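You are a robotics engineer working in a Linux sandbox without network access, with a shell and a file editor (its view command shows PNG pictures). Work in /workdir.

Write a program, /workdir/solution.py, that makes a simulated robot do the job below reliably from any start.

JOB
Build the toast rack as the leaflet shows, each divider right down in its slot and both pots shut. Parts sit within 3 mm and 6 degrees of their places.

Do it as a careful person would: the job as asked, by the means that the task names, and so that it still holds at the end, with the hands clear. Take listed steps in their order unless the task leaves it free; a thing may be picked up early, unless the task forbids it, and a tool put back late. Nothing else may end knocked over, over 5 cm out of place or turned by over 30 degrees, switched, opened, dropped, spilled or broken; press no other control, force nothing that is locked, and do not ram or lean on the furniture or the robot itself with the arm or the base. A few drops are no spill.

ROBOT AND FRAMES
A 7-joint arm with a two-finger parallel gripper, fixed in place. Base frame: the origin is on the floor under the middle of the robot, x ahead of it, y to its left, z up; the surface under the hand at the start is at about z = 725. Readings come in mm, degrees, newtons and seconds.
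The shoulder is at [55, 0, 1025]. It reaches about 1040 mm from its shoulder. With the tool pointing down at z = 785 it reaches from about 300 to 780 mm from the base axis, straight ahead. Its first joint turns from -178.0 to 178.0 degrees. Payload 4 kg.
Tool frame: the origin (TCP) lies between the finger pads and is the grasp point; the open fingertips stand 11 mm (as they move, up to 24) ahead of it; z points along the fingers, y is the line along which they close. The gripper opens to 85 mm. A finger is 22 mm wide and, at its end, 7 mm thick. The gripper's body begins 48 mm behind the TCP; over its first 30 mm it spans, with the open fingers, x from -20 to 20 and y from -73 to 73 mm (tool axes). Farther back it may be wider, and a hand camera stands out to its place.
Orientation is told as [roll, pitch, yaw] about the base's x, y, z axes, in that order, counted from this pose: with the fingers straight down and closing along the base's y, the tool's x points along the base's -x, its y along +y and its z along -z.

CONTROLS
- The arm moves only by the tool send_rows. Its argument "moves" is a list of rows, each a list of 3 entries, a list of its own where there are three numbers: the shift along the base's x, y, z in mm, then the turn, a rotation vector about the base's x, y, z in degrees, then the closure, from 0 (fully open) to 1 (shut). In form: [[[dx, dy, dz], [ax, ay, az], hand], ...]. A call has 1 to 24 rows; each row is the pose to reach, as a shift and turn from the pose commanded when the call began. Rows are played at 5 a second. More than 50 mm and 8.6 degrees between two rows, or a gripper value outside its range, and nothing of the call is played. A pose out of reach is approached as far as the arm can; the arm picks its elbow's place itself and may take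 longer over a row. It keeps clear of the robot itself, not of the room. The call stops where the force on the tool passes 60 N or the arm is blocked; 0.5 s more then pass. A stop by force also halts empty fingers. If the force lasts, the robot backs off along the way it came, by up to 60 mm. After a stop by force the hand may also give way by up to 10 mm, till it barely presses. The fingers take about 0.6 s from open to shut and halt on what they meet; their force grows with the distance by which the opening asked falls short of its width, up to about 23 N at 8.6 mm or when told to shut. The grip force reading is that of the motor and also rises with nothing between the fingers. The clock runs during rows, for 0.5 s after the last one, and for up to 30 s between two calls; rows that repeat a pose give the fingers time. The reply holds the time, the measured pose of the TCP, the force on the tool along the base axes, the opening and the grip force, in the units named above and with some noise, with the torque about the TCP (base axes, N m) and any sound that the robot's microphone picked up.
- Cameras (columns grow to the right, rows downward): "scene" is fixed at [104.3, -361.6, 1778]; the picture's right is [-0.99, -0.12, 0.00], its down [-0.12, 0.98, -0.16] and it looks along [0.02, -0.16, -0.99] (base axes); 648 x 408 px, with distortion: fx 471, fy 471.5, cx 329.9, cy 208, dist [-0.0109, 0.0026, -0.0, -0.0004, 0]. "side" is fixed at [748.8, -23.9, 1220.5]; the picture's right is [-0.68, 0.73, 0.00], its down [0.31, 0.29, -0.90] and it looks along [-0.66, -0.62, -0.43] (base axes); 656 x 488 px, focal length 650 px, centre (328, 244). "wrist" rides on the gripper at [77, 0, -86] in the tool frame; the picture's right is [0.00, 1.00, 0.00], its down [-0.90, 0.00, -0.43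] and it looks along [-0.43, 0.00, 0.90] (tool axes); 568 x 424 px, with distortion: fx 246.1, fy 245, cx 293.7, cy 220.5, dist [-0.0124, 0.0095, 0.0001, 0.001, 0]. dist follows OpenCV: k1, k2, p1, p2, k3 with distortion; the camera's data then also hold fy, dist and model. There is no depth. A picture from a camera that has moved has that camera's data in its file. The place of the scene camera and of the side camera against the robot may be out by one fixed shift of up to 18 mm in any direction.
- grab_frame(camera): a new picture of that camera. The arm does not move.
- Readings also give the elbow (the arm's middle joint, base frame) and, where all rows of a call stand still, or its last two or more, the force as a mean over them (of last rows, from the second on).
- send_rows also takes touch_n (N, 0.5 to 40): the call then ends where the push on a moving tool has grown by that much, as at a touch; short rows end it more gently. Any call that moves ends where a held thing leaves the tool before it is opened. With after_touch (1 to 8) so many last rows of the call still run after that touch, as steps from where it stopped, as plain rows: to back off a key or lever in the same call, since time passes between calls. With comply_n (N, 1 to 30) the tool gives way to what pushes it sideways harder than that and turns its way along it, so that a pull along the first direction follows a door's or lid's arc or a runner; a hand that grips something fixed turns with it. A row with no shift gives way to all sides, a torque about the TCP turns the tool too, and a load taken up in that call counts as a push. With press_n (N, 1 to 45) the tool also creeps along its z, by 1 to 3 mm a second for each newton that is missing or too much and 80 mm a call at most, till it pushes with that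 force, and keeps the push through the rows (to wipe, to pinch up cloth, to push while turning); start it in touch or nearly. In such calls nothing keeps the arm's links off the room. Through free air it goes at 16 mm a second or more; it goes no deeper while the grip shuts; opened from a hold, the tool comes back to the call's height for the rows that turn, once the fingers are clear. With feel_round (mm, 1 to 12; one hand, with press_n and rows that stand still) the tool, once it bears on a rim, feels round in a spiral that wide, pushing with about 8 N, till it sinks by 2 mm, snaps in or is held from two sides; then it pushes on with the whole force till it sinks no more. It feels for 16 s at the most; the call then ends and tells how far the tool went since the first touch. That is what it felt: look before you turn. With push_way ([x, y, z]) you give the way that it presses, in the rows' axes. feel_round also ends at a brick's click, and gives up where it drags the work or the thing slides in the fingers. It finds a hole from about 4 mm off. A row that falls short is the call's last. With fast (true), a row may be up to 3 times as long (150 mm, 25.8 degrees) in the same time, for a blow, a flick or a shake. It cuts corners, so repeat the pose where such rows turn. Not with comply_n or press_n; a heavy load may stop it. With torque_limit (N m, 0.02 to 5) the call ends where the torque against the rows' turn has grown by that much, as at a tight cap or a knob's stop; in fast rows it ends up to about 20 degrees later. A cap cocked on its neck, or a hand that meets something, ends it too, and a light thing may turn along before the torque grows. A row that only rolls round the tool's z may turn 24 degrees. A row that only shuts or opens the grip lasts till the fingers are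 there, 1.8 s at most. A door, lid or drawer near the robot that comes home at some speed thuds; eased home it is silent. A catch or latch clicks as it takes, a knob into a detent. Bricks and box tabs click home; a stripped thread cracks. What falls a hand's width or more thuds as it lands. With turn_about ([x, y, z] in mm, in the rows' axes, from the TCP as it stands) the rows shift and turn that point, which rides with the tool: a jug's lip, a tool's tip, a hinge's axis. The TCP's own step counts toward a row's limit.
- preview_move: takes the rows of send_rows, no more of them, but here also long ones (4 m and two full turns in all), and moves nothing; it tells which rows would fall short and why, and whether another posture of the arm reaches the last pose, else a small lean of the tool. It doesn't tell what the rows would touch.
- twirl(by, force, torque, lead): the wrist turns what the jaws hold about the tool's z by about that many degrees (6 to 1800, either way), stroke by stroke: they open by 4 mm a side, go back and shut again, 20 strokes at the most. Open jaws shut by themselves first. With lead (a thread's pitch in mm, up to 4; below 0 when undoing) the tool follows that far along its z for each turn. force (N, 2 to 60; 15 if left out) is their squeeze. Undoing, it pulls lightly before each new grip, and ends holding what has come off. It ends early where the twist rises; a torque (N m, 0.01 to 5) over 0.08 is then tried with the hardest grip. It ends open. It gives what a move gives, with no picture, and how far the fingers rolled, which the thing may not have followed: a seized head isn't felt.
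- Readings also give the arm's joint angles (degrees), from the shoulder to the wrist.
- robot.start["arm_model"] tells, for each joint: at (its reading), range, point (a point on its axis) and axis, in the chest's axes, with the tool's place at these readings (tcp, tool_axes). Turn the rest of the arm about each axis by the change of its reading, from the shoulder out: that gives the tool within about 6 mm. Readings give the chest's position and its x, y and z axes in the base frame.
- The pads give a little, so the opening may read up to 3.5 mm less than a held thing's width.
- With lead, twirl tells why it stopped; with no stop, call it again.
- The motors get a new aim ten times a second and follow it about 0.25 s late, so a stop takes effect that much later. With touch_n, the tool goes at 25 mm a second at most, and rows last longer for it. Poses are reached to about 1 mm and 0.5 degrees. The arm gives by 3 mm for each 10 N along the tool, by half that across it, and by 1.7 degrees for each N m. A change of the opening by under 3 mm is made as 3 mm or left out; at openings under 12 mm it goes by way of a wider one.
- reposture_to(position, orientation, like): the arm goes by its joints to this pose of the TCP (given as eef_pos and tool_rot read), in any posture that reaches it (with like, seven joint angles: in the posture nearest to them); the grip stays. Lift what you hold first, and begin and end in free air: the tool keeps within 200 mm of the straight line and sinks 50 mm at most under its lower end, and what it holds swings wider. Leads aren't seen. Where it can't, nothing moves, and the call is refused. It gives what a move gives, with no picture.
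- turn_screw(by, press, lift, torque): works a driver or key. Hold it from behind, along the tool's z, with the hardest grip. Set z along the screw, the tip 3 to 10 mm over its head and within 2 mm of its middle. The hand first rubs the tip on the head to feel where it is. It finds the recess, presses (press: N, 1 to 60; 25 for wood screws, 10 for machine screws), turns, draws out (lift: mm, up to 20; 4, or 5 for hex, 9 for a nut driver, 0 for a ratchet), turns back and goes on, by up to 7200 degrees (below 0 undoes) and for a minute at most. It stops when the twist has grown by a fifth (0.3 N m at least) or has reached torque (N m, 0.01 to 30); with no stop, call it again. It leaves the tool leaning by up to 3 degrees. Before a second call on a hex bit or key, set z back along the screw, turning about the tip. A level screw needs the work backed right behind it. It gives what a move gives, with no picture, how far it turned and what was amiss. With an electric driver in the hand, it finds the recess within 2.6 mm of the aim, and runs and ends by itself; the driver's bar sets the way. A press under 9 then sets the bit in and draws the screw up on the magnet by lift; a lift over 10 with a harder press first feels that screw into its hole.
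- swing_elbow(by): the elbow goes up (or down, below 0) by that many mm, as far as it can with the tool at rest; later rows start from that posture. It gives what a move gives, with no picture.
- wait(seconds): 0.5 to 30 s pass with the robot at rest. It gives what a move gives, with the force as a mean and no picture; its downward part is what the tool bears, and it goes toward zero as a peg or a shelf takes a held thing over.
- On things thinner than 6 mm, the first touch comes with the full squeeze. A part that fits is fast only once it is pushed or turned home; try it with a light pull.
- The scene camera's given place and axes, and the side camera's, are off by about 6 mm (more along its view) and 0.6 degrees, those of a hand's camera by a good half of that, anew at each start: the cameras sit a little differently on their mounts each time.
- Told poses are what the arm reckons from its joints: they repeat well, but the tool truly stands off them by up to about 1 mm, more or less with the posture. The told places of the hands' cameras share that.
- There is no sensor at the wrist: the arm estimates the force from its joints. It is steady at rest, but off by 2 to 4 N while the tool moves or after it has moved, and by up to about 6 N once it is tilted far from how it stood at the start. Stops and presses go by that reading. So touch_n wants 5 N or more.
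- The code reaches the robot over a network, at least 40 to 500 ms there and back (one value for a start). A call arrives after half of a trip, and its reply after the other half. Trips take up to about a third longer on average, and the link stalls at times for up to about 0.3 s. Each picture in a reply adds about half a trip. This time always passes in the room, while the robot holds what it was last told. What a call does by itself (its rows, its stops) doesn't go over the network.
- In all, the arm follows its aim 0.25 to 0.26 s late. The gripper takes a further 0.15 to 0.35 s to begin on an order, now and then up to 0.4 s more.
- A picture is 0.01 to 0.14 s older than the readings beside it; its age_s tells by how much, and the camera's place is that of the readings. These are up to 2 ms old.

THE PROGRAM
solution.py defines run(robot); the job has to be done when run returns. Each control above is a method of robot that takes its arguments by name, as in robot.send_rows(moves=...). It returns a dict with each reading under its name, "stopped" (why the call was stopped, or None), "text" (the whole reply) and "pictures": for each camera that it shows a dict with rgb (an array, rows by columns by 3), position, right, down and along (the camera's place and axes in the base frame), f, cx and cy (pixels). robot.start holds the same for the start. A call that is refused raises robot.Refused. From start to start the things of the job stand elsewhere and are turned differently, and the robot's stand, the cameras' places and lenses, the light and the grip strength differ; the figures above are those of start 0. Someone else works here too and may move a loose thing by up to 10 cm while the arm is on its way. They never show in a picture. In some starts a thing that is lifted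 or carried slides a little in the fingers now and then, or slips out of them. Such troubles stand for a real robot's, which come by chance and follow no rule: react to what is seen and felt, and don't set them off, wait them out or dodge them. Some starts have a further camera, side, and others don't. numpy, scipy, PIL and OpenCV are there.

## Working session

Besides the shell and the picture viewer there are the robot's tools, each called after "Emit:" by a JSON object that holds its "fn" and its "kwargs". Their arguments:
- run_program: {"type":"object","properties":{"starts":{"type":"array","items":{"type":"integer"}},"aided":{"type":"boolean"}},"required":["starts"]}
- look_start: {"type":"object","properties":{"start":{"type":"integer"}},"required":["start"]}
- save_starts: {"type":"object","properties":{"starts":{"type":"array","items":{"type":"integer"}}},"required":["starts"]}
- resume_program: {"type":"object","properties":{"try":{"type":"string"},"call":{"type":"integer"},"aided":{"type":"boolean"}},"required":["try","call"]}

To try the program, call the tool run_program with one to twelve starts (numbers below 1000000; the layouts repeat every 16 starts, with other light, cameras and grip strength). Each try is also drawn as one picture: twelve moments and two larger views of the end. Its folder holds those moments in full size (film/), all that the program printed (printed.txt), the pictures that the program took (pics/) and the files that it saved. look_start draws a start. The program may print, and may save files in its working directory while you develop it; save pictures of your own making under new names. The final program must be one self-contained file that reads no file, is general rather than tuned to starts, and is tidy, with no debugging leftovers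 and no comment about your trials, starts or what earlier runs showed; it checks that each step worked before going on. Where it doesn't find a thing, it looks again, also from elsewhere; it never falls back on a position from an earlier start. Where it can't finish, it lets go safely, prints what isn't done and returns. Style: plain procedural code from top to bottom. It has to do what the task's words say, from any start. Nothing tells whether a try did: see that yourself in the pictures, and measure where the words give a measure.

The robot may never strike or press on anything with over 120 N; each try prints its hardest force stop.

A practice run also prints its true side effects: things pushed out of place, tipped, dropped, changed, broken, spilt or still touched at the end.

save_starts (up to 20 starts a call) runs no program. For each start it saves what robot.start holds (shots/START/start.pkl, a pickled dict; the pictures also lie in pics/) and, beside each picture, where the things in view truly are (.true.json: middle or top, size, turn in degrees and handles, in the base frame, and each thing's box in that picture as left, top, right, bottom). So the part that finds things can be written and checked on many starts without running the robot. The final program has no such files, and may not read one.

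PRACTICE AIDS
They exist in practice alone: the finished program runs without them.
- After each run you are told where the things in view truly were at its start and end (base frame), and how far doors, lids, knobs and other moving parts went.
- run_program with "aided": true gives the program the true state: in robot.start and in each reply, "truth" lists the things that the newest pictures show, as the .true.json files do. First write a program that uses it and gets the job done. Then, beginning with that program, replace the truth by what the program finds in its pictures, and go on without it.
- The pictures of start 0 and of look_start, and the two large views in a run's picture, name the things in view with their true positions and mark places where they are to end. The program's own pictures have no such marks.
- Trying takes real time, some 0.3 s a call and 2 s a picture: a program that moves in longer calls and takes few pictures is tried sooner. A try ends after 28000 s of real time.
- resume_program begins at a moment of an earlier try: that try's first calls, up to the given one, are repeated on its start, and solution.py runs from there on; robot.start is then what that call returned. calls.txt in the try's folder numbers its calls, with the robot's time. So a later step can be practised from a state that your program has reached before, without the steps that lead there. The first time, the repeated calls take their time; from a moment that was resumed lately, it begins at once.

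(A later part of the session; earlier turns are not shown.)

```bash
cd /workdir; cat dev/src/10_shapes.py dev/src/15_state.py
```

```text
"""Build the toast rack, guided by the wrist camera.

Every thing is found by fitting its shape to the edges in the pictures. Each part is picked,
measured again in the fingers, lowered into its place under a touch guard and then checked.
A part that has slipped, fallen or been moved is searched for and, if need be, set down and
taken anew. Lengths are mm, angles degrees, poses 4 x 4 matrices in the robot's base frame.
"""
import functools

import cv2
import numpy as np
from numpy.linalg import inv, norm
from scipy import ndimage
from scipy.spatial.transform import Rotation


# ---------------------------------------------------------------- poses

def shift(x, y, z):
    pose = np.eye(4)
    pose[:3, 3] = x, y, z
    return pose


def turn(x, y, z):
    pose = np.eye(4)
    pose[:3, :3] = cv2.Rodrigues(np.radians(np.array([x, y, z], float)))[0]
    return pose


def apply(pose, points):
    return points @ pose[:3, :3].T + pose[:3, 3]


def raised(pose, height):
    return shift(0, 0, height) @ pose


def unit(vectors):
    return vectors / np.maximum(norm(vectors, axis=-1, keepdims=True), 1e-9)


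def dot(a, b):
    return (a * b).sum(-1)


def angle(a, b):
    return np.degrees(np.arccos(np.clip(dot(unit(a), unit(b)), -1, 1)))


def turn_between(start, end):
    """The rotation vector, in base axes, that takes one pose's axes to the other's."""
    return Rotation.from_matrix(end[:3, :3] @ start[:3, :3].T).as_rotvec(degrees=True)


def swing(a, b):
    """The shortest turn from direction a to direction b, as a rotation vector."""
    return unit(np.cross(a, b)) * angle(a, b)


UP = np.array([0.0, 0.0, 1.0])
FINGERS_DOWN = turn(0, 180, 0)


# ---------------------------------------------------------------- shapes

def prism(outline, bottom, top):
    """Rings of corners of an outline in x and y, drawn out along z."""
    outline = np.array(outline, float)
    middle = np.tile(outline.mean(0), (len(outline), 1))
    return np.array([np.c_[ring, np.full(len(ring), z)] for ring, z in
                     ((middle, bottom), (outline, bottom), (outline, top), (middle, top))])


def block(x0, x1, y0, y1, z0, z1):
    return prism([(x0, y0), (x1, y0), (x1, y1), (x0, y1)], z0, z1)


def lathe(profile, sides=32):
    """Rings of corners of a profile of (radius, z), spun round z."""
    a = np.arange(sides) * 2 * np.pi / sides
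    return np.array([np.c_[r * np.cos(a), r * np.sin(a), np.full(sides, z)] for r, z in profile])


def triangles_of(rings):
    a, d = rings[:-1], rings[1:]
    b, c = np.roll(a, -1, 1), np.roll(d, -1, 1)
    faces = np.concatenate([np.stack([a, b, c], 2), np.stack([a, c, d], 2)]).reshape(-1, 3, 3)
    return faces[norm(np.cross(faces[:, 1] - faces[:, 0], faces[:, 2] - faces[:, 0]), axis=1) > 1e-6]


def edges_of(rings, step):
    """Samples along the edges: place, direction and the normals of the two faces that meet."""
    a, d = rings[:-1], rings[1:]
    b, c = np.roll(a, -1, 1), np.roll(d, -1, 1)
    normals = unit(np.cross(c - a, d - b))
    round_rings = np.stack([d[:-1], c[:-1], normals[:-1], normals[1:]], 2).reshape(-1, 4, 3)
    across_rings = np.stack([a, d, np.roll(normals, 1, 1), normals], 2).reshape(-1, 4, 3)
    samples = []
    for start, end, one, other in np.concatenate([round_rings, across_rings]):
        length = norm(end - start)
        if length > 0.5 and one @ other < 0.999:
            count = max(1, round(length / step))
            samples += [(start + (end - start) * (k + 0.5) / count, (end - start) / length, one, other)
                        for k in range(count)]
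    return np.array(samples)


def shape(bodies, step, holes=()):
    """Triangles, edge samples and scattered skin points of some bodies, with the rims of holes."""
    faces = np.concatenate([triangles_of(rings) for rings in bodies])
    edges = np.concatenate([edges_of(rings, step) for rings in bodies])
    rims = np.concatenate([edges[:0]] + [edges_of(rings[::-1], step) for rings in holes])
    rims = rims[rims[:, 2, 2] < -0.9]
    rims[:, 2] = UP
    spans = np.cross(faces[:, 1] - faces[:, 0], faces[:, 2] - faces[:, 0])
    areas = norm(spans, axis=1) / 2
    dice = np.random.default_rng(0)
    picks = dice.choice(len(faces), int(areas.sum() / 2), p=areas / areas.sum())
    skin = (faces[picks] * dice.dirichlet([1, 1, 1], len(picks))[:, :, None]).sum(1)
    corners = faces.reshape(-1, 3)
    middle = (corners.min(0) + corners.max(0)) / 2
    return dict(faces=faces, edges=np.concatenate([edges, rims]),
                is_hole=np.arange(len(edges) + len(rims)) >= len(edges),
                skin=skin, normals=unit(spans)[picks],
                middle=middle, radius=norm(corners - middle, axis=1).max())


def slot_hole(x, y, top):
    return block(x - 3.4, x + 3.4, y - 22.3, y + 22.3, top - SLOT_DEPTH, top - 1.2)


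def divider_shape(height, ring=False, bevel=0.8):
    """A slice of toast standing on its tenon, x across its faces and y along its width."""
    half = [(26, SLOT_DEPTH), (26, height - 21.5), (28.3, height - 17.7), (29, height - 13.5), (28.2, height - 9),
            (26.2, height - 5), (22.8, height - 2.5), (12, height - 0.8)]
    outline = np.array(half + [(0, height)] + [(-y, z) for y, z in half[::-1]])
    middle = np.array([0, (height + SLOT_DEPTH) / 2])
    face = outline - bevel * (outline - middle) / [27, height - middle[1]]
    bodies = [np.concatenate([prism(face, -3, 3)[:2], prism(outline, bevel - 3, 3 - bevel)[1:3], prism(face, -3, 3)[2:]]),
              block(-22, 22, 0, SLOT_DEPTH + bevel, -2.9, 2.9)]
    if ring:
        tube = [(17 + 3 * np.cos(a), 3 * np.sin(a)) for a in np.radians(range(0, 361, 30))]
        bodies.append(lathe(tube, 24) + [0, height + 16.5, 0])
    return shape([rings[..., [2, 0, 1]] for rings in bodies], 3)


def board_shape(slots):
    arc = np.radians([0, 30, 60, 90])
    quarter = np.c_[94 + 16 * np.cos(arc), 134 + 16 * np.sin(arc)]
    half = np.concatenate([quarter, quarter[::-1] * [-1, 1]])
    bodies = [prism(np.concatenate([half, -half]), 0, 8), block(-95, 95, 30, 110, 8, HOLDER_TOP)]
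    return shape(bodies, 8, [slot_hole(x, HOLDER_ROW, HOLDER_TOP) for x in slots])


SLOT_DEPTH, WELL_DEPTH, PLUG_DEPTH = 11.5, 9.0, 6.5
BASE_TOP, SLOT_ROW, WELL_ROW = 20.0, 36.5, -42.2
HOLDER_TOP, HOLDER_ROW = 23.0, 70.0
POT_HEIGHT = 36.0
TABLE = 725.0
HOLDER_SLOTS = {'pink': (-72, -24, 24, 72), 'purple': (-48, 0, 48)}

BASE = shape([block(-95, 95, -77.5, 77.5, 0, BASE_TOP)], 5,
             [slot_hole(x, SLOT_ROW, BASE_TOP) for x in range(-75, 76, 25)]
             + [lathe([(0, 11), (24, 11), (24, 18.8), (0, 18.8)]) + [x, WELL_ROW, 0] for x in (-45, 45)])
POT = shape([lathe([(0, 0), (22.7, 0), (22.7, POT_HEIGHT), (20, POT_HEIGHT), (20, 3), (0, 3)])], 4)
LID = shape([lathe([(0, 0), (19.5, 0), (19.5, PLUG_DEPTH), (23.5, PLUG_DEPTH), (23.5, 7.8),
                    (7.9, 13), (7.9, 22), (5, 24.8), (0, 24.8)])], 4)


# ---------------------------------------------------------------- the hand and its grasps

SHOULDER = np.array([55.0, 0.0, 1025.0])
FULL_OPENING = 85.3
CAMERA = np.array([77.0, 0.0, -86.0])
UPPER_ARM, FOREARM, WRIST_TO_TCP = 421.0, 314.0, 309.5
WRIST_BOXES = [(-38, 38, -43, 43, -150, -76), (38, 100, -15, 15, -118, -78), (-68, -35, -15, 15, -120, -80),
               (-47, 88, -47, 47, -172, -146), (-47, 47, -47, 47, -360, -140)]


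def fingertip(opening):
    """How far the fingertips stand ahead of the TCP."""
    return np.sqrt(56.7 ** 2 - (opening / 2 - 5.5) ** 2) - 32


def gripper_boxes(opening):
    """Pads, links, knuckles and palm in the tool frame, as x, y and z ranges."""
    y, tip = opening / 2, fingertip(opening)
    finger = [(-11, 11, y, y + 7.5, tip - 38, tip), (-13.5, 13.5, y + 3, y + 16, tip - 45, tip - 18),
              (-19.5, 19.5, y - 4, y + 33, -90, tip - 40)]
    other = [(x0, x1, -y1, -y0, z0, z1) for x0, x1, y0, y1, z0, z1 in finger]
    return finger + other + [(-20, 20, -y, y, -90, -49)]


@functools.lru_cache
def hand_points(opening):
    """Points over the surface of hand and wrist, and the room that each needs below it."""
    points, room = [], []
    for box, need in zip(gripper_boxes(opening) + WRIST_BOXES, (0, 2, 3, 0, 2, 3, 3, 8, 8, 8, 8, 8)):
        low, high = np.array(box[::2]), np.array(box[1::2])
        grid = np.array(np.meshgrid(*[np.linspace(a, b, int((b - a) / (5 + need / 2)) + 2)
                                      for a, b in zip(low, high)])).reshape(3, -1).T
        points.append(grid[((grid == low) | (grid == high)).any(1)])
        room.append(np.full(len(points[-1]), need))
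    return np.concatenate(points), np.concatenate(room)


def pinch(frame, lean, depth, width, cost):
    """A grasp at a frame's origin on a part. It closes along the frame's y, leans about that
    line, and its lowest corner reaches some depth below the origin."""
    slide = 11 * np.clip(lean / 35, -1, 1)
    sink = depth - (11 - abs(slide)) * abs(np.sin(np.radians(lean)))
    tool = frame @ shift(0, 0, -sink) @ turn(0, lean, 0) @ shift(-slide, 0, fingertip(width)) @ FINGERS_DOWN
    return dict(in_hand=inv(tool), width=width, cost=cost)


def either_way(*angles):
    return sorted({sign * a for a in angles for sign in (1, -1)})


def divider_grasps(height):
    """By the edges at the crown or the flanks, with a pad's corner where it lies flat, or by the faces."""
    crown, flat = shift(0, 0, height - 14), turn(0, 90, 0)
    grasps = [pinch(crown @ turn(0, a, 0), 0, depth, 57.4, cost) for depth, cost in ((18, 0), (12, 0.5))
              for a in either_way(0, 8, 16, 24, 35, 45, 60, 75, 90)]
    grasps += [pinch(shift(0, 0, 22) @ turn(0, a, 0), 0, 10, 52, 1) for a in either_way(90, 110, 130, 155, 180)]
    for frame, way in ((flat, -1), (inv(flat), 1)):
        grasps += [pinch(shift(0, 0, height - 34) @ frame, way * a, 2.2, 52, 1.5) for a in either_way(0, 20)]
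        grasps += [pinch(shift(0, 0, height - 29) @ frame, way * a, 2.2, 52, 1.5) for a in (35, 45, 55)]
        grasps += [pinch(crown @ frame, way * a, 2.2, 57.4, 3) for a in (35, 45, 55)]
    for a in either_way(0, 20, 45, 65, 90, 115, 135, 180):
        rim = 1 / max(abs(np.cos(np.radians(a))) / (height / 2), abs(np.sin(np.radians(a))) / 27)
        grasps.append(pinch(shift(0, 0, height / 2) @ turn(a, 0, 0) @ turn(0, 0, 90) @ shift(0, 0, rim - 12), 0, 9, 6, 4))
    for grasp in grasps:
        sight = unit(apply(inv(grasp['in_hand']), CAMERA))
        grasp['cost'] += 4 * max(0, 1 - abs(sight[0]) / 0.33)   # seen edge-on, a slide would not show
    return grasps


def pot_grasps():
    return ([pinch(shift(0, 0, 28) @ turn(0, a, 0), 0, 15 - abs(a) / 15, 46, 0)
             for a in either_way(0, 10, 20, 30, 45, 60, 90)]
            + [pinch(shift(0, 0, 12) @ turn(0, a, 0), 0, 11, 46, 0.5) for a in either_way(120, 135, 150, 180)])


def lid_grasps():
    """By the knob, or across the rim where the lid lies upside down."""
    return ([pinch(shift(0, 0, 18), a, 4.6, 16, 0) for a in either_way(0, 10, 20, 30, 45)]
            + [pinch(shift(0, 0, 7) @ turn(0, a, 0), 0, 7, 47, 2) for a in either_way(*range(60, 181, 15))])


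# ---------------------------------------------------------------- the job

FURNITURE = ['base', 'pink board', 'purple board']
DIVIDERS = [('handle', 'brass', 89.5, 0),
            ('left tall divider', 'walnut', 86.5, -25), ('right tall divider', 'walnut', 86.5, 25),
            ('left medium divider', 'cherry', 71.5, -50), ('right medium divider', 'cherry', 71.5, 50),
            ('left low divider', 'maple', 56.5, -75), ('right low divider', 'maple', 56.5, 75)]
POTS = [('yellow', -45), ('red', 45)]
PARTS = [name for name, *_ in DIVIDERS] + [f'{colour} {kind}' for kind in ('pot', 'lid') for colour, _ in POTS]

arm = {}        # the robot, the tool's pose, the opening, the closure asked and the part held
rig = {}        # the camera's mount and colour cast, the table's height and what clutters it
things = {}     # name: shape, colour, pose (None while it is not known) and how to handle it


def station(support, seat, depth, topple=np.eye(4)):
    """A place to put a part: its pose on a support, how deep it sinks in, and how it then topples."""
    return dict(support=support, seat=seat, depth=depth, topple=topple)


def place_of(stop):
    return things[stop['support']]['pose'] @ stop['seat']


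def holder_stations():
    return [station(f'{colour} board', shift(x, HOLDER_ROW, HOLDER_TOP - SLOT_DEPTH), SLOT_DEPTH)
            for colour, slots in HOLDER_SLOTS.items() for x in slots]


def seat_of(part, pose, distance=2.2, degrees=4.5):
    """The station, its own or a holder's slot, in which a part at some pose sits."""
    for stop in [part['goal']] + ([] if part['round'] else holder_stations()):
        if things[stop['support']]['pose'] is not None and alike(part, pose, place_of(stop), distance, degrees):
            return stop
    return None


def set_out_things():
    """The things of the job, with each part's place as the leaflet shows it. A part's rests are
    pairs of tilts about its y: how it may be let go on a flat spot, and how it then lies."""
    def add(name, colour, form, **more):
        things[name] = dict(name=name, colour=colour, shape=form, pose=None, done=False, **more)

    things.clear()
    add('base', 'marble', BASE, top=BASE_TOP)
    for colour, slots in HOLDER_SLOTS.items():
        add(f'{colour} board', colour, board_shape(slots), top=8)
    for name, colour, height, x in DIVIDERS:
        add(name, colour, divider_shape(height, ring=name == 'handle'), round=False, grasps=divider_grasps(height),
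            rests=[(90, 90)], goal=station('base', shift(x, SLOT_ROW, BASE_TOP - SLOT_DEPTH), SLOT_DEPTH))
    for colour, x in POTS:
        add(f'{colour} pot', colour, POT, round=True, grasps=pot_grasps(), rests=[(0, 0), (25, 0), (90, 90)],
            goal=station('base', shift(x, WELL_ROW, BASE_TOP - WELL_DEPTH), WELL_DEPTH))
        add(f'{colour} lid', colour, LID, round=True, grasps=lid_grasps(), rests=[(0, 0), (45, 0), (65, 0)],
            goal=station(f'{colour} pot', shift(0, 0, POT_HEIGHT - PLUG_DEPTH), PLUG_DEPTH))
```

```bash
cd /workdir; cat dev/src/20_vision.py dev/src/25_search.py dev/src/27_map.py
```

```text
# ---------------------------------------------------------------- pictures

# Hue and saturation range in the plane of ln(R/G) and ln(G/B), and the range of ln(brightness)
# against the picture's general level.
COLOURS = {
    'marble': (0, 0.0, 0.02, -0.9, 2.0), 'mat': (-100, 0.0, 0.1, -1.2, -0.4),
    'pink': (6, 0.17, 0.33, -2.0, 1.0), 'purple': (-72, 0.18, 0.32, -2.0, 1.0),
    'brass': (66, 0.55, 1.6, -1.5, 1.0), 'walnut': (30, 0.24, 0.46, -1.8, -0.5),
    'cherry': (33, 0.56, 1.0, -1.4, 0.4), 'maple': (52, 0.28, 0.46, -0.9, 1.0),
    'yellow': (79, 0.55, 1.5, -1.2, 1.0), 'red': (6, 0.55, 1.5, -1.7, 0.6),
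    'table': (56, 0.28, 0.46, -0.9, 0.6),
}
TRUE_TINTS = {'marble': (0, 0), 'pink': (0.2, 0.02), 'purple': (0.075, -0.22)}


def make_view(picture, tool, opening):
    rgb = cv2.GaussianBlur(picture['rgb'].astype(np.float32), (0, 0), 0.6)
    logs = np.log(rgb + 6)
    light = np.log(rgb.mean(2) + 6)
    gripper = np.concatenate([triangles_of(block(*box)) for box in gripper_boxes(opening) + WRIST_BOXES[:1]])
    return dict(picture=picture, rgb=rgb, tint=logs[..., :2] - logs[..., 1:], tool=tool,
                light=light - np.percentile(light[:len(light) * 3 // 5], 70),
                gripper=apply(tool, gripper), likeness={})


def likeness(view, colour):
    """For each pixel, from 0 to 1, how well it suits a colour, and suits it better than the others."""
    if not view['likeness']:
        a, b = (np.moveaxis(view['tint'], 2, 0) - rig['cast'][:, None, None]).astype(np.float32)
        misfits = {}
        for name, (hue, pale, rich, dark, bright) in COLOURS.items():
            cos, sin = np.float32([np.cos(np.radians(hue)), np.sin(np.radians(hue))])
            along, across = a * cos + b * sin, b * cos - a * sin
            misfits[name] = ((across / (0.045 + 0.11 * np.clip(along, 0, rich))) ** 2
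                             + ((along - np.clip(along, pale, rich)) / (0.045 + 0.15 * pale)) ** 2
                             + ((view['light'] - np.clip(view['light'], dark, bright)) / 0.2) ** 2)
        least = np.min(list(misfits.values()), 0)
        view['likeness'] = {name: np.exp(0.4 * least - 0.8 * misfit) for name, misfit in misfits.items()}
    return view['likeness'][colour]


def eye_of(view):
    return (view['tool'] @ rig['mount'])[:3, 3]


def project(view, points):
    """Pixel places of points; those behind the camera land far outside the picture."""
    picture = view['picture']
    x, y, z = np.moveaxis(apply(inv(view['tool'] @ rig['mount']), points), -1, 0)
    z = np.maximum(z, 0.4 * np.hypot(x, y) + 1e-6)
    x, y = x / z, y / z
    k1, k2, p1, p2, k3 = picture.get('dist', np.zeros(5))
    r = x * x + y * y
    radial = 1 + np.clip(r * (k1 + r * (k2 + r * k3)), -0.2, 0.2)
    u = x * radial + 2 * p1 * x * y + p2 * (r + 2 * x * x)
    v = y * radial + 2 * p2 * x * y + p1 * (r + 2 * y * y)
    return np.stack([picture['f'] * u + picture['cx'], picture.get('fy', picture['f']) * v + picture['cy']], -1)


def in_picture(view, pixels, border=4):
    rows, columns = view['light'].shape
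    return ((pixels > border) & (pixels < [columns - 1 - border, rows - 1 - border])).all(-1)


def sample(image, pixels, outside=0.0):
    """The image's values at a two-dimensional array of pixel places."""
    return cv2.remap(image, pixels.astype(np.float32), None, cv2.INTER_LINEAR, borderValue=outside)


def hidden(points, eye, faces):
    """Which points have one of the triangles between them and the eye."""
    a, b, c = np.moveaxis(faces - eye, 1, 0)
    walls = np.stack([np.cross(b, a), np.cross(c, b), np.cross(a, c)])
    volume = dot(a, walls[1])
    front = volume > 0
    shares = walls[:, front] @ (points - eye).T
    return ((shares > 0).all(0) & (shares.sum(0) > volume[front, None])).any(0)


def middle_of(thing, pose):
    return apply(pose, thing['shape']['middle'])


def pose_in(view, thing):
    """Where a thing is in a view; one that is held rides with the tool."""
    return view['tool'] @ thing['in_hand'] if thing is arm['held'] else thing['pose']


def blockers(view, thing, pose):
    """The triangles of the gripper and of the known things that may hide a thing."""
    eye, faces = eye_of(view), [view['gripper']]
    ray = middle_of(thing, pose) - eye
    for other in things.values():
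        if other is not thing and pose_in(view, other) is not None:
            other_ray = middle_of(other, pose_in(view, other)) - eye
            spread = thing['shape']['radius'] / norm(ray) + other['shape']['radius'] / norm(other_ray)
            if np.radians(angle(ray, other_ray)) < 1.1 * spread:
                faces.append(apply(pose_in(view, other), other['shape']['faces']))
    return np.concatenate(faces)


# ---------------------------------------------------------------- fitting shapes to edges

def visible_edges(view, thing, pose, screen):
    """The thing's edge samples in sight: their places, the way each moves outward in the picture
    (in pixels per mm), their pixels and outward normals there, and which lie on the outline."""
    form, eye = thing['shape'], eye_of(view)
    points = apply(pose, form['edges'][:, 0])
    along, one, other = np.moveaxis(form['edges'][:, 1:] @ pose[:3, :3].T, 1, 0)
    rays = unit(points - eye)
    one_faces, other_faces = -dot(rays, one), -dot(rays, other)
    outline = ((one_faces > 0) != (other_faces > 0)) | form['is_hole']
    crease = (np.minimum(one_faces, other_faces) > 0.15) & (dot(one, other) < 0.8)
    pixels = project(view, points)
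    keep = (outline | crease) & in_picture(view, pixels) & (abs(dot(rays, along)) < 0.995)
    outward = unit(np.cross(rays, along))
    outward *= np.sign(dot(outward, np.where(form['is_hole'][:, None], other, one + other)))[:, None]
    probes = points + np.where(form['is_hole'][:, None], 1.5 * one, 0.5 * (one + other))
    keep[keep] = ~hidden(probes[keep], eye, np.concatenate([screen, apply(pose, form['faces'])]))
    points, along, outward, pixels = points[keep], along[keep], outward[keep], pixels[keep]
    normals = unit(project(view, points + 0.1 * along) - pixels)[:, ::-1] * [1, -1]
    gain = dot(project(view, points + 0.1 * outward) - pixels, normals) / 0.1
    return points, outward * abs(gain)[:, None], pixels, normals * np.sign(gain)[:, None], outline[keep]


def match_edges(view, thing, pose, screen, reach):
    """Look along each edge sample's normal, up to reach pixels, for the edge in the picture."""
    points, pulls, pixels, normals, outline = visible_edges(view, thing, pose, screen)
    if not len(points):
        return points, pulls, np.zeros(0), np.zeros(0), outline
    steps = np.arange(-reach - 2, reach + 2.1, 0.5)
    line = pixels[:, None] + normals[:, None] * steps[:, None]
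    beside = normals[:, None, ::-1] * [1, -1]
    colours = sum(sample(view['rgb'], line + k * beside) for k in (-1, 0, 1)) / 3
    suits = sample(likeness(view, thing['colour']), line)
    contrast = norm(colours[:, 5:-3] - colours[:, 3:-5], axis=2) / (colours[:, 4:-4].mean(2) + 25)
    sharp = norm(colours[:, 2:] - colours[:, :-2], axis=2)
    before, here, after = sharp[:, 2:-4], sharp[:, 3:-3], sharp[:, 4:-2]
    inside, outside = np.maximum(suits[:, :-8], suits[:, 1:-7]), suits[:, 8:]
    merit = (here >= np.maximum(before, after)) * contrast / (contrast + 0.12) * np.where(
        outline[:, None], (0.1 + 0.9 * inside) * (1 - 0.5 * outside), 0.1 + 0.6 * np.sqrt(inside * outside))
    steps = steps[4:-4]
    best = (np.arange(len(points)), np.argmax(merit * np.exp(-(steps / (reach + 1)) ** 2), axis=1))
    bend = np.maximum(2 * here - before - after, 1e-6)[best]
    offsets = steps[best[1]] + np.clip((after - before)[best] / bend / 4, -0.25, 0.25)
    return points, pulls, offsets, merit[best], outline


def edge_equations(view, thing, pose, screen, reach):
    """Weighted rows that tie a small shift and turn of the thing to the offsets of its edges."""
    points, pulls, offsets, merit, outline = match_edges(view, thing, pose, screen, reach)
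    weights = np.sqrt(merit * (outline | (reach <= 4)) / (1 + (offsets / (0.4 * reach)) ** 2))
    return points, pulls * weights[:, None], offsets * weights


def motion_rows(points, pulls, frame):
    """How the offsets change with a shift and a turn of the points, in a frame's axes."""
    return np.c_[pulls @ frame[:3, :3], np.radians(np.cross(points - frame[:3, 3], pulls)) @ frame[:3, :3]]


def fit(thing, pose, views, slack, frame=None, reaches=(8, 6, 4, 3, 2, 1.5)):
    """Move a pose onto the edges in the views. Slack is how far it may be out, as three shifts
    and three turns in the frame's axes (by default the thing's own, about its middle)."""
    frame = pose @ shift(*thing['shape']['middle']) if frame is None else frame
    screens = [blockers(view, thing, pose) for view in views]
    start, change, stiffness = inv(frame) @ pose, np.zeros(6), 1 / np.array(slack, float) ** 2
    for reach in reaches:
        points, pulls, offsets = map(np.concatenate, zip(*[
            edge_equations(view, thing, pose, screen, reach) for view, screen in zip(views, screens)]))
        rows = motion_rows(points, pulls, frame @ shift(*change[:3]))
        trust = 2 / reach
        change += np.linalg.solve(trust * rows.T @ rows + np.diag(stiffness),
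                                  trust * rows.T @ offsets - stiffness * change)
        pose = frame @ shift(*change[:3]) @ turn(*change[3:]) @ start
    return pose


def support(thing, pose, views):
    """How well the views bear a pose out: the share of its outline that shows as an edge of the
    right colour, and a score over all its edges for choosing between poses."""
    _, _, offsets, merit, outline = map(np.concatenate, zip(*[
        match_edges(view, thing, pose, blockers(view, thing, pose), 1.5) for view in views]))
    found = np.minimum(merit / 0.3, 1) * np.exp(-(offsets / 1.0) ** 2 / 2)
    return found[outline].sum() / (outline.sum() + 4), (found - np.where(outline, 0.45, 0.3)).sum()


def best_fit(thing, guesses, views, slack, **options):
    """Fit each guess and return the best pose with its share of outline found."""
    poses = [fit(thing, guess, views, slack, **options) for guess in guesses]
    shares, scores = zip(*[support(thing, pose, views) for pose in poses])
    return poses[np.argmax(scores)], shares[np.argmax(scores)]


def calibrate(thing, views):
    """Find the camera's true mount and the table's height from views of a thing that stands flat."""
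    stiffness = 1 / np.array([20, 20, 10, 0.02, 0.02, 20, 4, 4, 4, 0.6, 0.6, 0.6]) ** 2
    start, mount, change = thing['pose'], rig['mount'], np.zeros(12)
    for reach in (10, 8, 6, 4, 3, 2, 1.5, 1.5):
        rows, offsets = [], []
        for view in views:
            screen = blockers(view, thing, thing['pose'])
            points, pulls, offset = edge_equations(view, thing, thing['pose'], screen, reach)
            rows.append(np.c_[motion_rows(points, pulls, thing['pose']),
                              -motion_rows(points, pulls, view['tool'] @ rig['mount'])])
            offsets.append(offset)
        rows, offsets = np.concatenate(rows), np.concatenate(offsets)
        change += np.linalg.solve(rows.T @ rows + np.diag(stiffness), rows.T @ offsets - stiffness * change)
        thing['pose'] = start @ shift(*change[:3]) @ turn(0, 0, change[5])
        rig['mount'] = mount @ shift(*change[6:9]) @ turn(*change[9:])
    rig['table'] = thing['pose'][2, 3]
    log('calibration', change, rig['table'])  #DBG


def balance_colours(thing, views):
    """Take the camera's colour cast from the top of the base or of a board."""
    top = apply(thing['pose'], lattice((0, -20), 50, [thing['top']], 5)[0])
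    tints = [sample(view['tint'], project(view, top))[sample(covered(view, []), project(view, top), 1) == 0]
             for view in views]
    rig['cast'] = np.median(np.concatenate(tints), 0) - TRUE_TINTS[thing['colour']]
    for view in views:
        view['likeness'] = {}
# ---------------------------------------------------------------- searching

LOOSE = (6, 6, 6, 15, 15, 15)       # slack of a part that may lie any way
FLAT = (8, 8, 0.3, 0.02, 0.02, 5)   # slack of a thing that stands flat on the table
STILL = (1.5, 1.5, 0.8, 1, 1, 1)    # slack of a part that has been measured before
SEATED = (0.4, 0.4, 0.2, 0.4, 0.5, 0.4)  # slack of a part that sits in a slot, a well or a pot
STANDING = (2, 2, 0.4, 0.1, 0.1, 0.7)    # slack of furniture that has been measured before
ROUND_LIES = [(0, 0)] + [(a, 25) for a in (0, 120, 240)] + [(a, b) for a in (0, 90, 180, 270) for b in (90, 140)]
FAINT, SEEN, SURE = 0.3, 0.45, 0.65  # shares of a thing's outline that show in the pictures


def covered(view, others):
    """The pixels taken up by the gripper and by some known things."""
    mask = np.zeros(view['light'].shape, np.uint8)
    faces = [view['gripper']] + [apply(pose_in(view, other), other['shape']['faces']) for other in others]
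    for corners in project(view, np.concatenate(faces)):
        cv2.fillConvexPoly(mask, corners.round().astype(np.int32), 1)
    return cv2.dilate(mask, np.ones((3, 3)))


def lattice(middle, half_size, heights, step):
    """Points on a square grid round a place, at some heights, as an array over z, y and x."""
    ticks = np.arange(-half_size, half_size + 0.1, step)
    z, y, x = np.meshgrid(heights, middle[1] + ticks, middle[0] + ticks, indexing='ij')
    return np.stack([x, y, z], -1).astype(np.float32)


def gather(points, views, images, masks):
    """The mean of the images where they show some points in space, and how many of them do."""
    total, count = 0, 0
    for view, image, mask in zip(views, images, masks):
        pixels = project(view, points.reshape(-1, points.shape[-2], 3))
        shown = 1 - sample(mask, pixels, 1).astype(np.float32)
        total, count = total + shown * sample(image.astype(np.float32), pixels), count + shown
    return (total / np.maximum(count, 1)).reshape(points.shape[:-1]), count.reshape(points.shape[:-1])


def peaks(values, spacing, count):
    """Indices of the highest local maxima."""
    places = np.argwhere((values == ndimage.maximum_filter(values, spacing)) & (values >= 0.4 * values.max()))
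    return [tuple(place) for place in places[np.argsort(-values[tuple(places.T)])[:count]]]


def find_flat(thing, views, span):
    """Find the base or a board, within some span of the middle of the work area: a bright
    rectangle of its colour that lies flat on the table."""
    points = lattice(rig['middle'], span + 200, [rig['table'] + thing['top']], 5)[0]
    images = [likeness(view, thing['colour']) * np.clip(1 + view['light'] / 0.5, 0, 1) for view in views]
    suits = gather(points, views, images, [covered(view, []) for view in views])[0]
    half = thing['shape']['faces'].max((0, 1))[:2]
    window, yaws, scores = lattice((0, 0), 210, [0], 5)[0], np.arange(0, 180, 4), []
    for yaw in yaws:
        beyond = (abs(apply(turn(0, 0, -yaw), window))[..., :2] - half).max(-1)
        inside, band = beyond < 0, (beyond > 0) & (beyond < 20)
        scores.append(cv2.filter2D(suits, -1, inside / inside.sum() - band / band.sum()))
    within = norm(points[..., :2] - rig['middle'][:2], axis=-1) < span
    guesses = [shift(*points[place][:2], rig['table']) @ turn(0, 0, yaws[np.argmax(scores, 0)[place]] + flip)
               for place in peaks(np.max(scores, 0) * within, 15, 4) for flip in (0, 180)]
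    pose, share = best_fit(thing, guesses, views, FLAT, reaches=(12, 10, 8, 6, 4, 3, 2))
    log('flat', thing['name'], pose[:3, 3], share, len(guesses))  #DBG
    return pose if share > FAINT else None


def rough_poses(thing, points, suits):
    """Poses that lay the thing's skin, but not its surroundings, in a volume of its colour."""
    form, dice = thing['shape'], np.random.default_rng(0)
    edges = form['edges'][dice.choice(len(form['edges']), 60)]
    probes = np.concatenate([form['skin'][:30], edges[:30, 0] - 2 * unit(edges[:30, 2] + edges[:30, 3]),
                             edges[:, 0] + 5 * unit(edges[:, 2] + edges[:, 3])]) - form['middle']
    weights = np.r_[np.full(60, 1.0), np.full(60, -0.6)] / 60
    origin, cell = points[0, 0, 0], points[0, 0, 1, 0] - points[0, 0, 0, 0]

    def score(places, turns):
        cells = ((probes @ turns.as_matrix().transpose(0, 2, 1) + places[:, None] - origin) / cell + 0.5).astype(int)
        z, y, x = np.moveaxis(np.clip(cells[..., ::-1], 0, np.array(suits.shape) - 1), -1, 0)
        return suits[z, y, x] @ weights

    chance = (suits.astype(float) ** 3).ravel() + 1e-9
    places = points.reshape(-1, 3)[dice.choice(chance.size, 5000, p=chance / chance.sum())]
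    turns = Rotation.random(5000, random_state=dice)
    best = np.argsort(-score(places, turns))[:40]
    for size in np.geomspace(1, 0.15, 10):
        parents = np.repeat(best, 30)
        steps = dice.normal(size=(len(parents), 6)) * size * (np.arange(len(parents)) % 30 > 0)[:, None]
        places, turns = places[parents] + 6 * steps[:, :3], Rotation.from_rotvec(0.25 * steps[:, 3:]) * turns[parents]
        scores = score(places, turns)
        best = scores.reshape(-1, 30).argmax(1) + 30 * np.arange(40)
    poses = []
    for k in best[np.argsort(-scores[best])]:
        pose = shift(*places[k]) @ turn(*turns[k].as_rotvec(degrees=True)) @ shift(*-form['middle'])
        if not any(alike(thing, pose, other, 8, 20) for other in poses):
            poses.append(pose)
    return poses[:4]


def misplacement(part, pose, other):
    """The distance and the angle between two poses of a part, its symmetry set aside."""
    tilt = angle(pose[:3, 2], other[:3, 2])
    spin = 0 if part['round'] else 90 - abs(90 - angle(pose[:3, 0], other[:3, 0]))
    return norm(middle_of(part, pose) - middle_of(part, other)), max(tilt, spin)


def alike(part, pose, other, distance, degrees):
    apart, turned = misplacement(part, pose, other)
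    return apart < distance and turned < degrees


def evidence(view, part):
    """Where a view shows a part's colour: with its highlights filled in, and without the bare table."""
    suits = likeness(view, part['colour'])
    if part['round']:
        return np.maximum(suits, ndimage.binary_fill_holes(suits > 0.5))
    table = likeness(view, 'table') * (1 - covered(view, known(FURNITURE)))
    level = cv2.blur(table * view['light'], (91, 91)) / (cv2.blur(table, (91, 91)) + 1e-3)
    return suits * (1 - table * np.clip(1.6 - (view['light'] - level) / 0.14, 0, 1))


def known(names):
    return [things[name] for name in names if things[name]['pose'] is not None]


def lying(names):
    return [thing for thing in known(names) if thing is not arm['held']]


def nearest_views(point, views, count):
    """The closest of the views that show a point clear of the fingers."""
    showing = [view for view in views if in_picture(view, project(view, point), 15)
               and not hidden(point[None], eye_of(view), view['gripper'])[0]]
    return sorted(showing, key=lambda view: norm(eye_of(view) - point))[:count]


def settle(part, guesses, views):
    """The best pose near some guesses, which may have the part the wrong way round."""
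    middle = shift(*part['shape']['middle'])
    pose = best_fit(part, guesses, views, LOOSE)[0] @ middle
    if part['round']:
        others = [pose @ turn(180, 0, 0)] + [shift(*pose[:3, 3]) @ turn(0, 0, heading) @ turn(0, tilt, 0)
                                             for heading, tilt in ROUND_LIES]
    else:
        others = [pose @ turn(spin, 0, 0) for spin in (90, 180, 270)]
    poses = [fit(part, guess @ inv(middle), views, LOOSE) for guess in [pose] + others]
    ground = height_map(known(FURNITURE), rig['table'], 1)
    if part['round']:
        foot = middle_of(part, poses[2])
        poses.append(fit(part, shift(*foot[:2], height_at(ground, foot)), views, (6, 6, 0.5, 0.1, 0.1, 0.1)))
    stop = seat_of(part, poses[0], 10, 15)
    if stop:
        poses.append(fit(part, place_of(stop), views, SEATED, reaches=(4, 3, 2, 1.5)))
    shares, scores = np.array([support(part, pose, views) for pose in poses]).T
    tilts = np.array([angle(pose[:3, 2], UP) for pose in poses])
    sunk = np.array([-clearance(apply(pose, part['shape']['skin']), ground) for pose in poses])
    likely = 0.08 * (tilts < 0.5) + 0.08 * (tilts < 35) - 0.1 * (sunk > 4) - (sunk > SLOT_DEPTH + 3)
    likely[-1] += 0.2 * bool(stop)
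    best = np.argmax(scores + abs(scores).max() * likely)
    return levelled(poses[best]) if part['round'] else poses[best], shares[best] * (likely[best] > -0.5)


def levelled(pose):
    """The same pose of a round part, spun so that its y lies level."""
    return pose @ turn(0, 0, np.degrees(np.arctan2(pose[2, 1], pose[2, 0])))


def in_slots(part, views):
    """Try a divider in each free slot of the holders and in its own. Returns pose and share."""
    finds = []
    for pose in [place_of(stop) for stop in holder_stations() + [part['goal']]]:
        close = nearest_views(middle_of(part, pose), views, 4)
        if close and not any(norm(other['pose'][:3, 3] - pose[:3, 3]) < 10 for other in lying(PARTS) if other is not part):
            finds.append((pose, support(part, fit(part, pose, close, STILL, reaches=(5, 4, 3, 2, 1.5)), close)[0]))
    return max(finds, key=lambda find: find[1], default=(None, 0))


def anywhere(part, views):
    """Search the work area for a part, however it lies. Returns poses and shares, the likeliest first."""
    masks = [covered(view, [other for other in known(PARTS) if other is not part]) for view in views]
    images = [np.log(evidence(view, part) + 0.05) for view in views]
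    ground = height_map(known(FURNITURE), np.where(rig['clutter'] > 0, np.inf, rig['table']), 1)
    astray = cv2.distanceTransform(1 - work_area(), cv2.DIST_L2, 3) * MAP_CELL

    def volume(points):
        suits, count = gather(points, views, images, masks)
        return np.exp(suits) * np.minimum(count / 2, 1) ** 2 * (points[..., 2] > height_at(ground, points) - 2)

    points = lattice(rig['middle'], 520, rig['table'] + np.arange(3, 80, 7), 7)
    chance = ndimage.gaussian_filter(volume(points), 1.3, mode='constant') / (1 + height_at(astray, points) / 100)
    finds = []
    for place in peaks(chance, 9, 4):
        close = nearest_views(points[place], views, 5)
        if len(close) > 1:
            near = lattice(points[place], part['shape']['radius'] + 35, rig['table'] + np.arange(-4, 140, 2), 2)
            finds.append(settle(part, rough_poses(part, near, volume(near)), close))
            log('   search', part['name'], points[place], middle_of(part, finds[-1][0]), finds[-1][0][:3, 2], finds[-1][1])  #DBG
    return sorted(finds, key=lambda find: min(height_at(astray, middle_of(part, find[0])) / 250, 0.25) - find[1])
# ---------------------------------------------------------------- what stands in the way

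MAP_CELL, MAP_SIZE = 2.0, 1100


def map_cells(points):
    cells = np.clip(points[..., :2] / MAP_CELL + MAP_SIZE / 2, 0, MAP_SIZE - 1).astype(int)
    return cells[..., 1], cells[..., 0]


def height_at(heights, points):
    return heights[map_cells(points)]


def clearance(points, heights, room=0):
    """How far some points could sink before one of them is nearer than its room to what is below."""
    return (points[:, 2] - room - height_at(heights, points)).min()


def height_map(some_things, floor, spread=3):
    """The height of the highest surface over each cell, widened over some cells."""
    heights = np.array(np.broadcast_to(floor, (MAP_SIZE, MAP_SIZE)), np.float32)
    for thing in some_things:
        points = apply(thing['pose'], np.concatenate([thing['shape']['skin'], thing['shape']['edges'][:, 0]]))
        np.maximum.at(heights, map_cells(points), points[:, 2].astype(np.float32))
    return cv2.dilate(cv2.morphologyEx(heights, cv2.MORPH_CLOSE, np.ones((3, 3))), np.ones((spread, spread)))


def obstacles(spread, but=None):
    """The height map of all that lies on the table, but for one thing."""
    return height_map([thing for thing in lying(things) if thing is not but], rig['table'] + rig['clutter'], spread)


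def work_area():
    """The cells under and between the base and the boards."""
    rims = np.concatenate([apply(thing['pose'], thing['shape']['edges'][:, 0]) for thing in known(FURNITURE)])
    hull = cv2.convexHull(np.column_stack(map_cells(rims)[::-1]).astype(np.int32))
    return cv2.fillConvexPoly(np.zeros((MAP_SIZE, MAP_SIZE), np.uint8), hull, 1)


def map_clutter(views):
    """The height to allow for whatever is neither table, mat nor dark floor. Such things are
    taken to be as high as a beaker, and large ones to rise like the leaning leaflet."""
    cell = 3 * MAP_CELL
    points = lattice((0, 0), MAP_CELL * MAP_SIZE / 2, [rig['table']], cell)[0]
    masks = [covered(view, known(things)) for view in views]
    wood, count = gather(points, views, [likeness(view, 'table') for view in views], masks)
    mat = gather(points, views, [likeness(view, 'mat') for view in views], masks)[0]
    ours = height_at(height_map(known(things), work_area(), 15), points) > 0
    patches = ndimage.label(ndimage.binary_opening(wood > 0.5, iterations=2) | ours)[0]
    top = np.isin(patches, patches[ours]) & (patches > 0) & ~ours
    extent = cv2.fillConvexPoly(np.zeros(top.shape, np.uint8), cv2.convexHull(np.argwhere(top)[:, ::-1]), 1) > 0
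    taken = ndimage.binary_opening(extent & ~ours & (count > 0) & (wood + mat < 0.4), iterations=2)
    bright = gather(points, views, [view['rgb'].mean(2) for view in views], masks)[0]
    blots, number = ndimage.label(taken)
    taken &= (ndimage.mean(bright, blots, range(number + 1)) > 0.45 * np.median(bright[top]))[blots]
    taken = ndimage.binary_closing(taken, iterations=4) & ~ours
    depth = ndimage.distance_transform_edt(taken | ~extent) * cell
    heights = (taken * np.clip(1.75 * depth, 95, 280)).astype(np.float32)
    return cv2.resize(heights, (MAP_SIZE, MAP_SIZE), interpolation=cv2.INTER_NEAREST)
```

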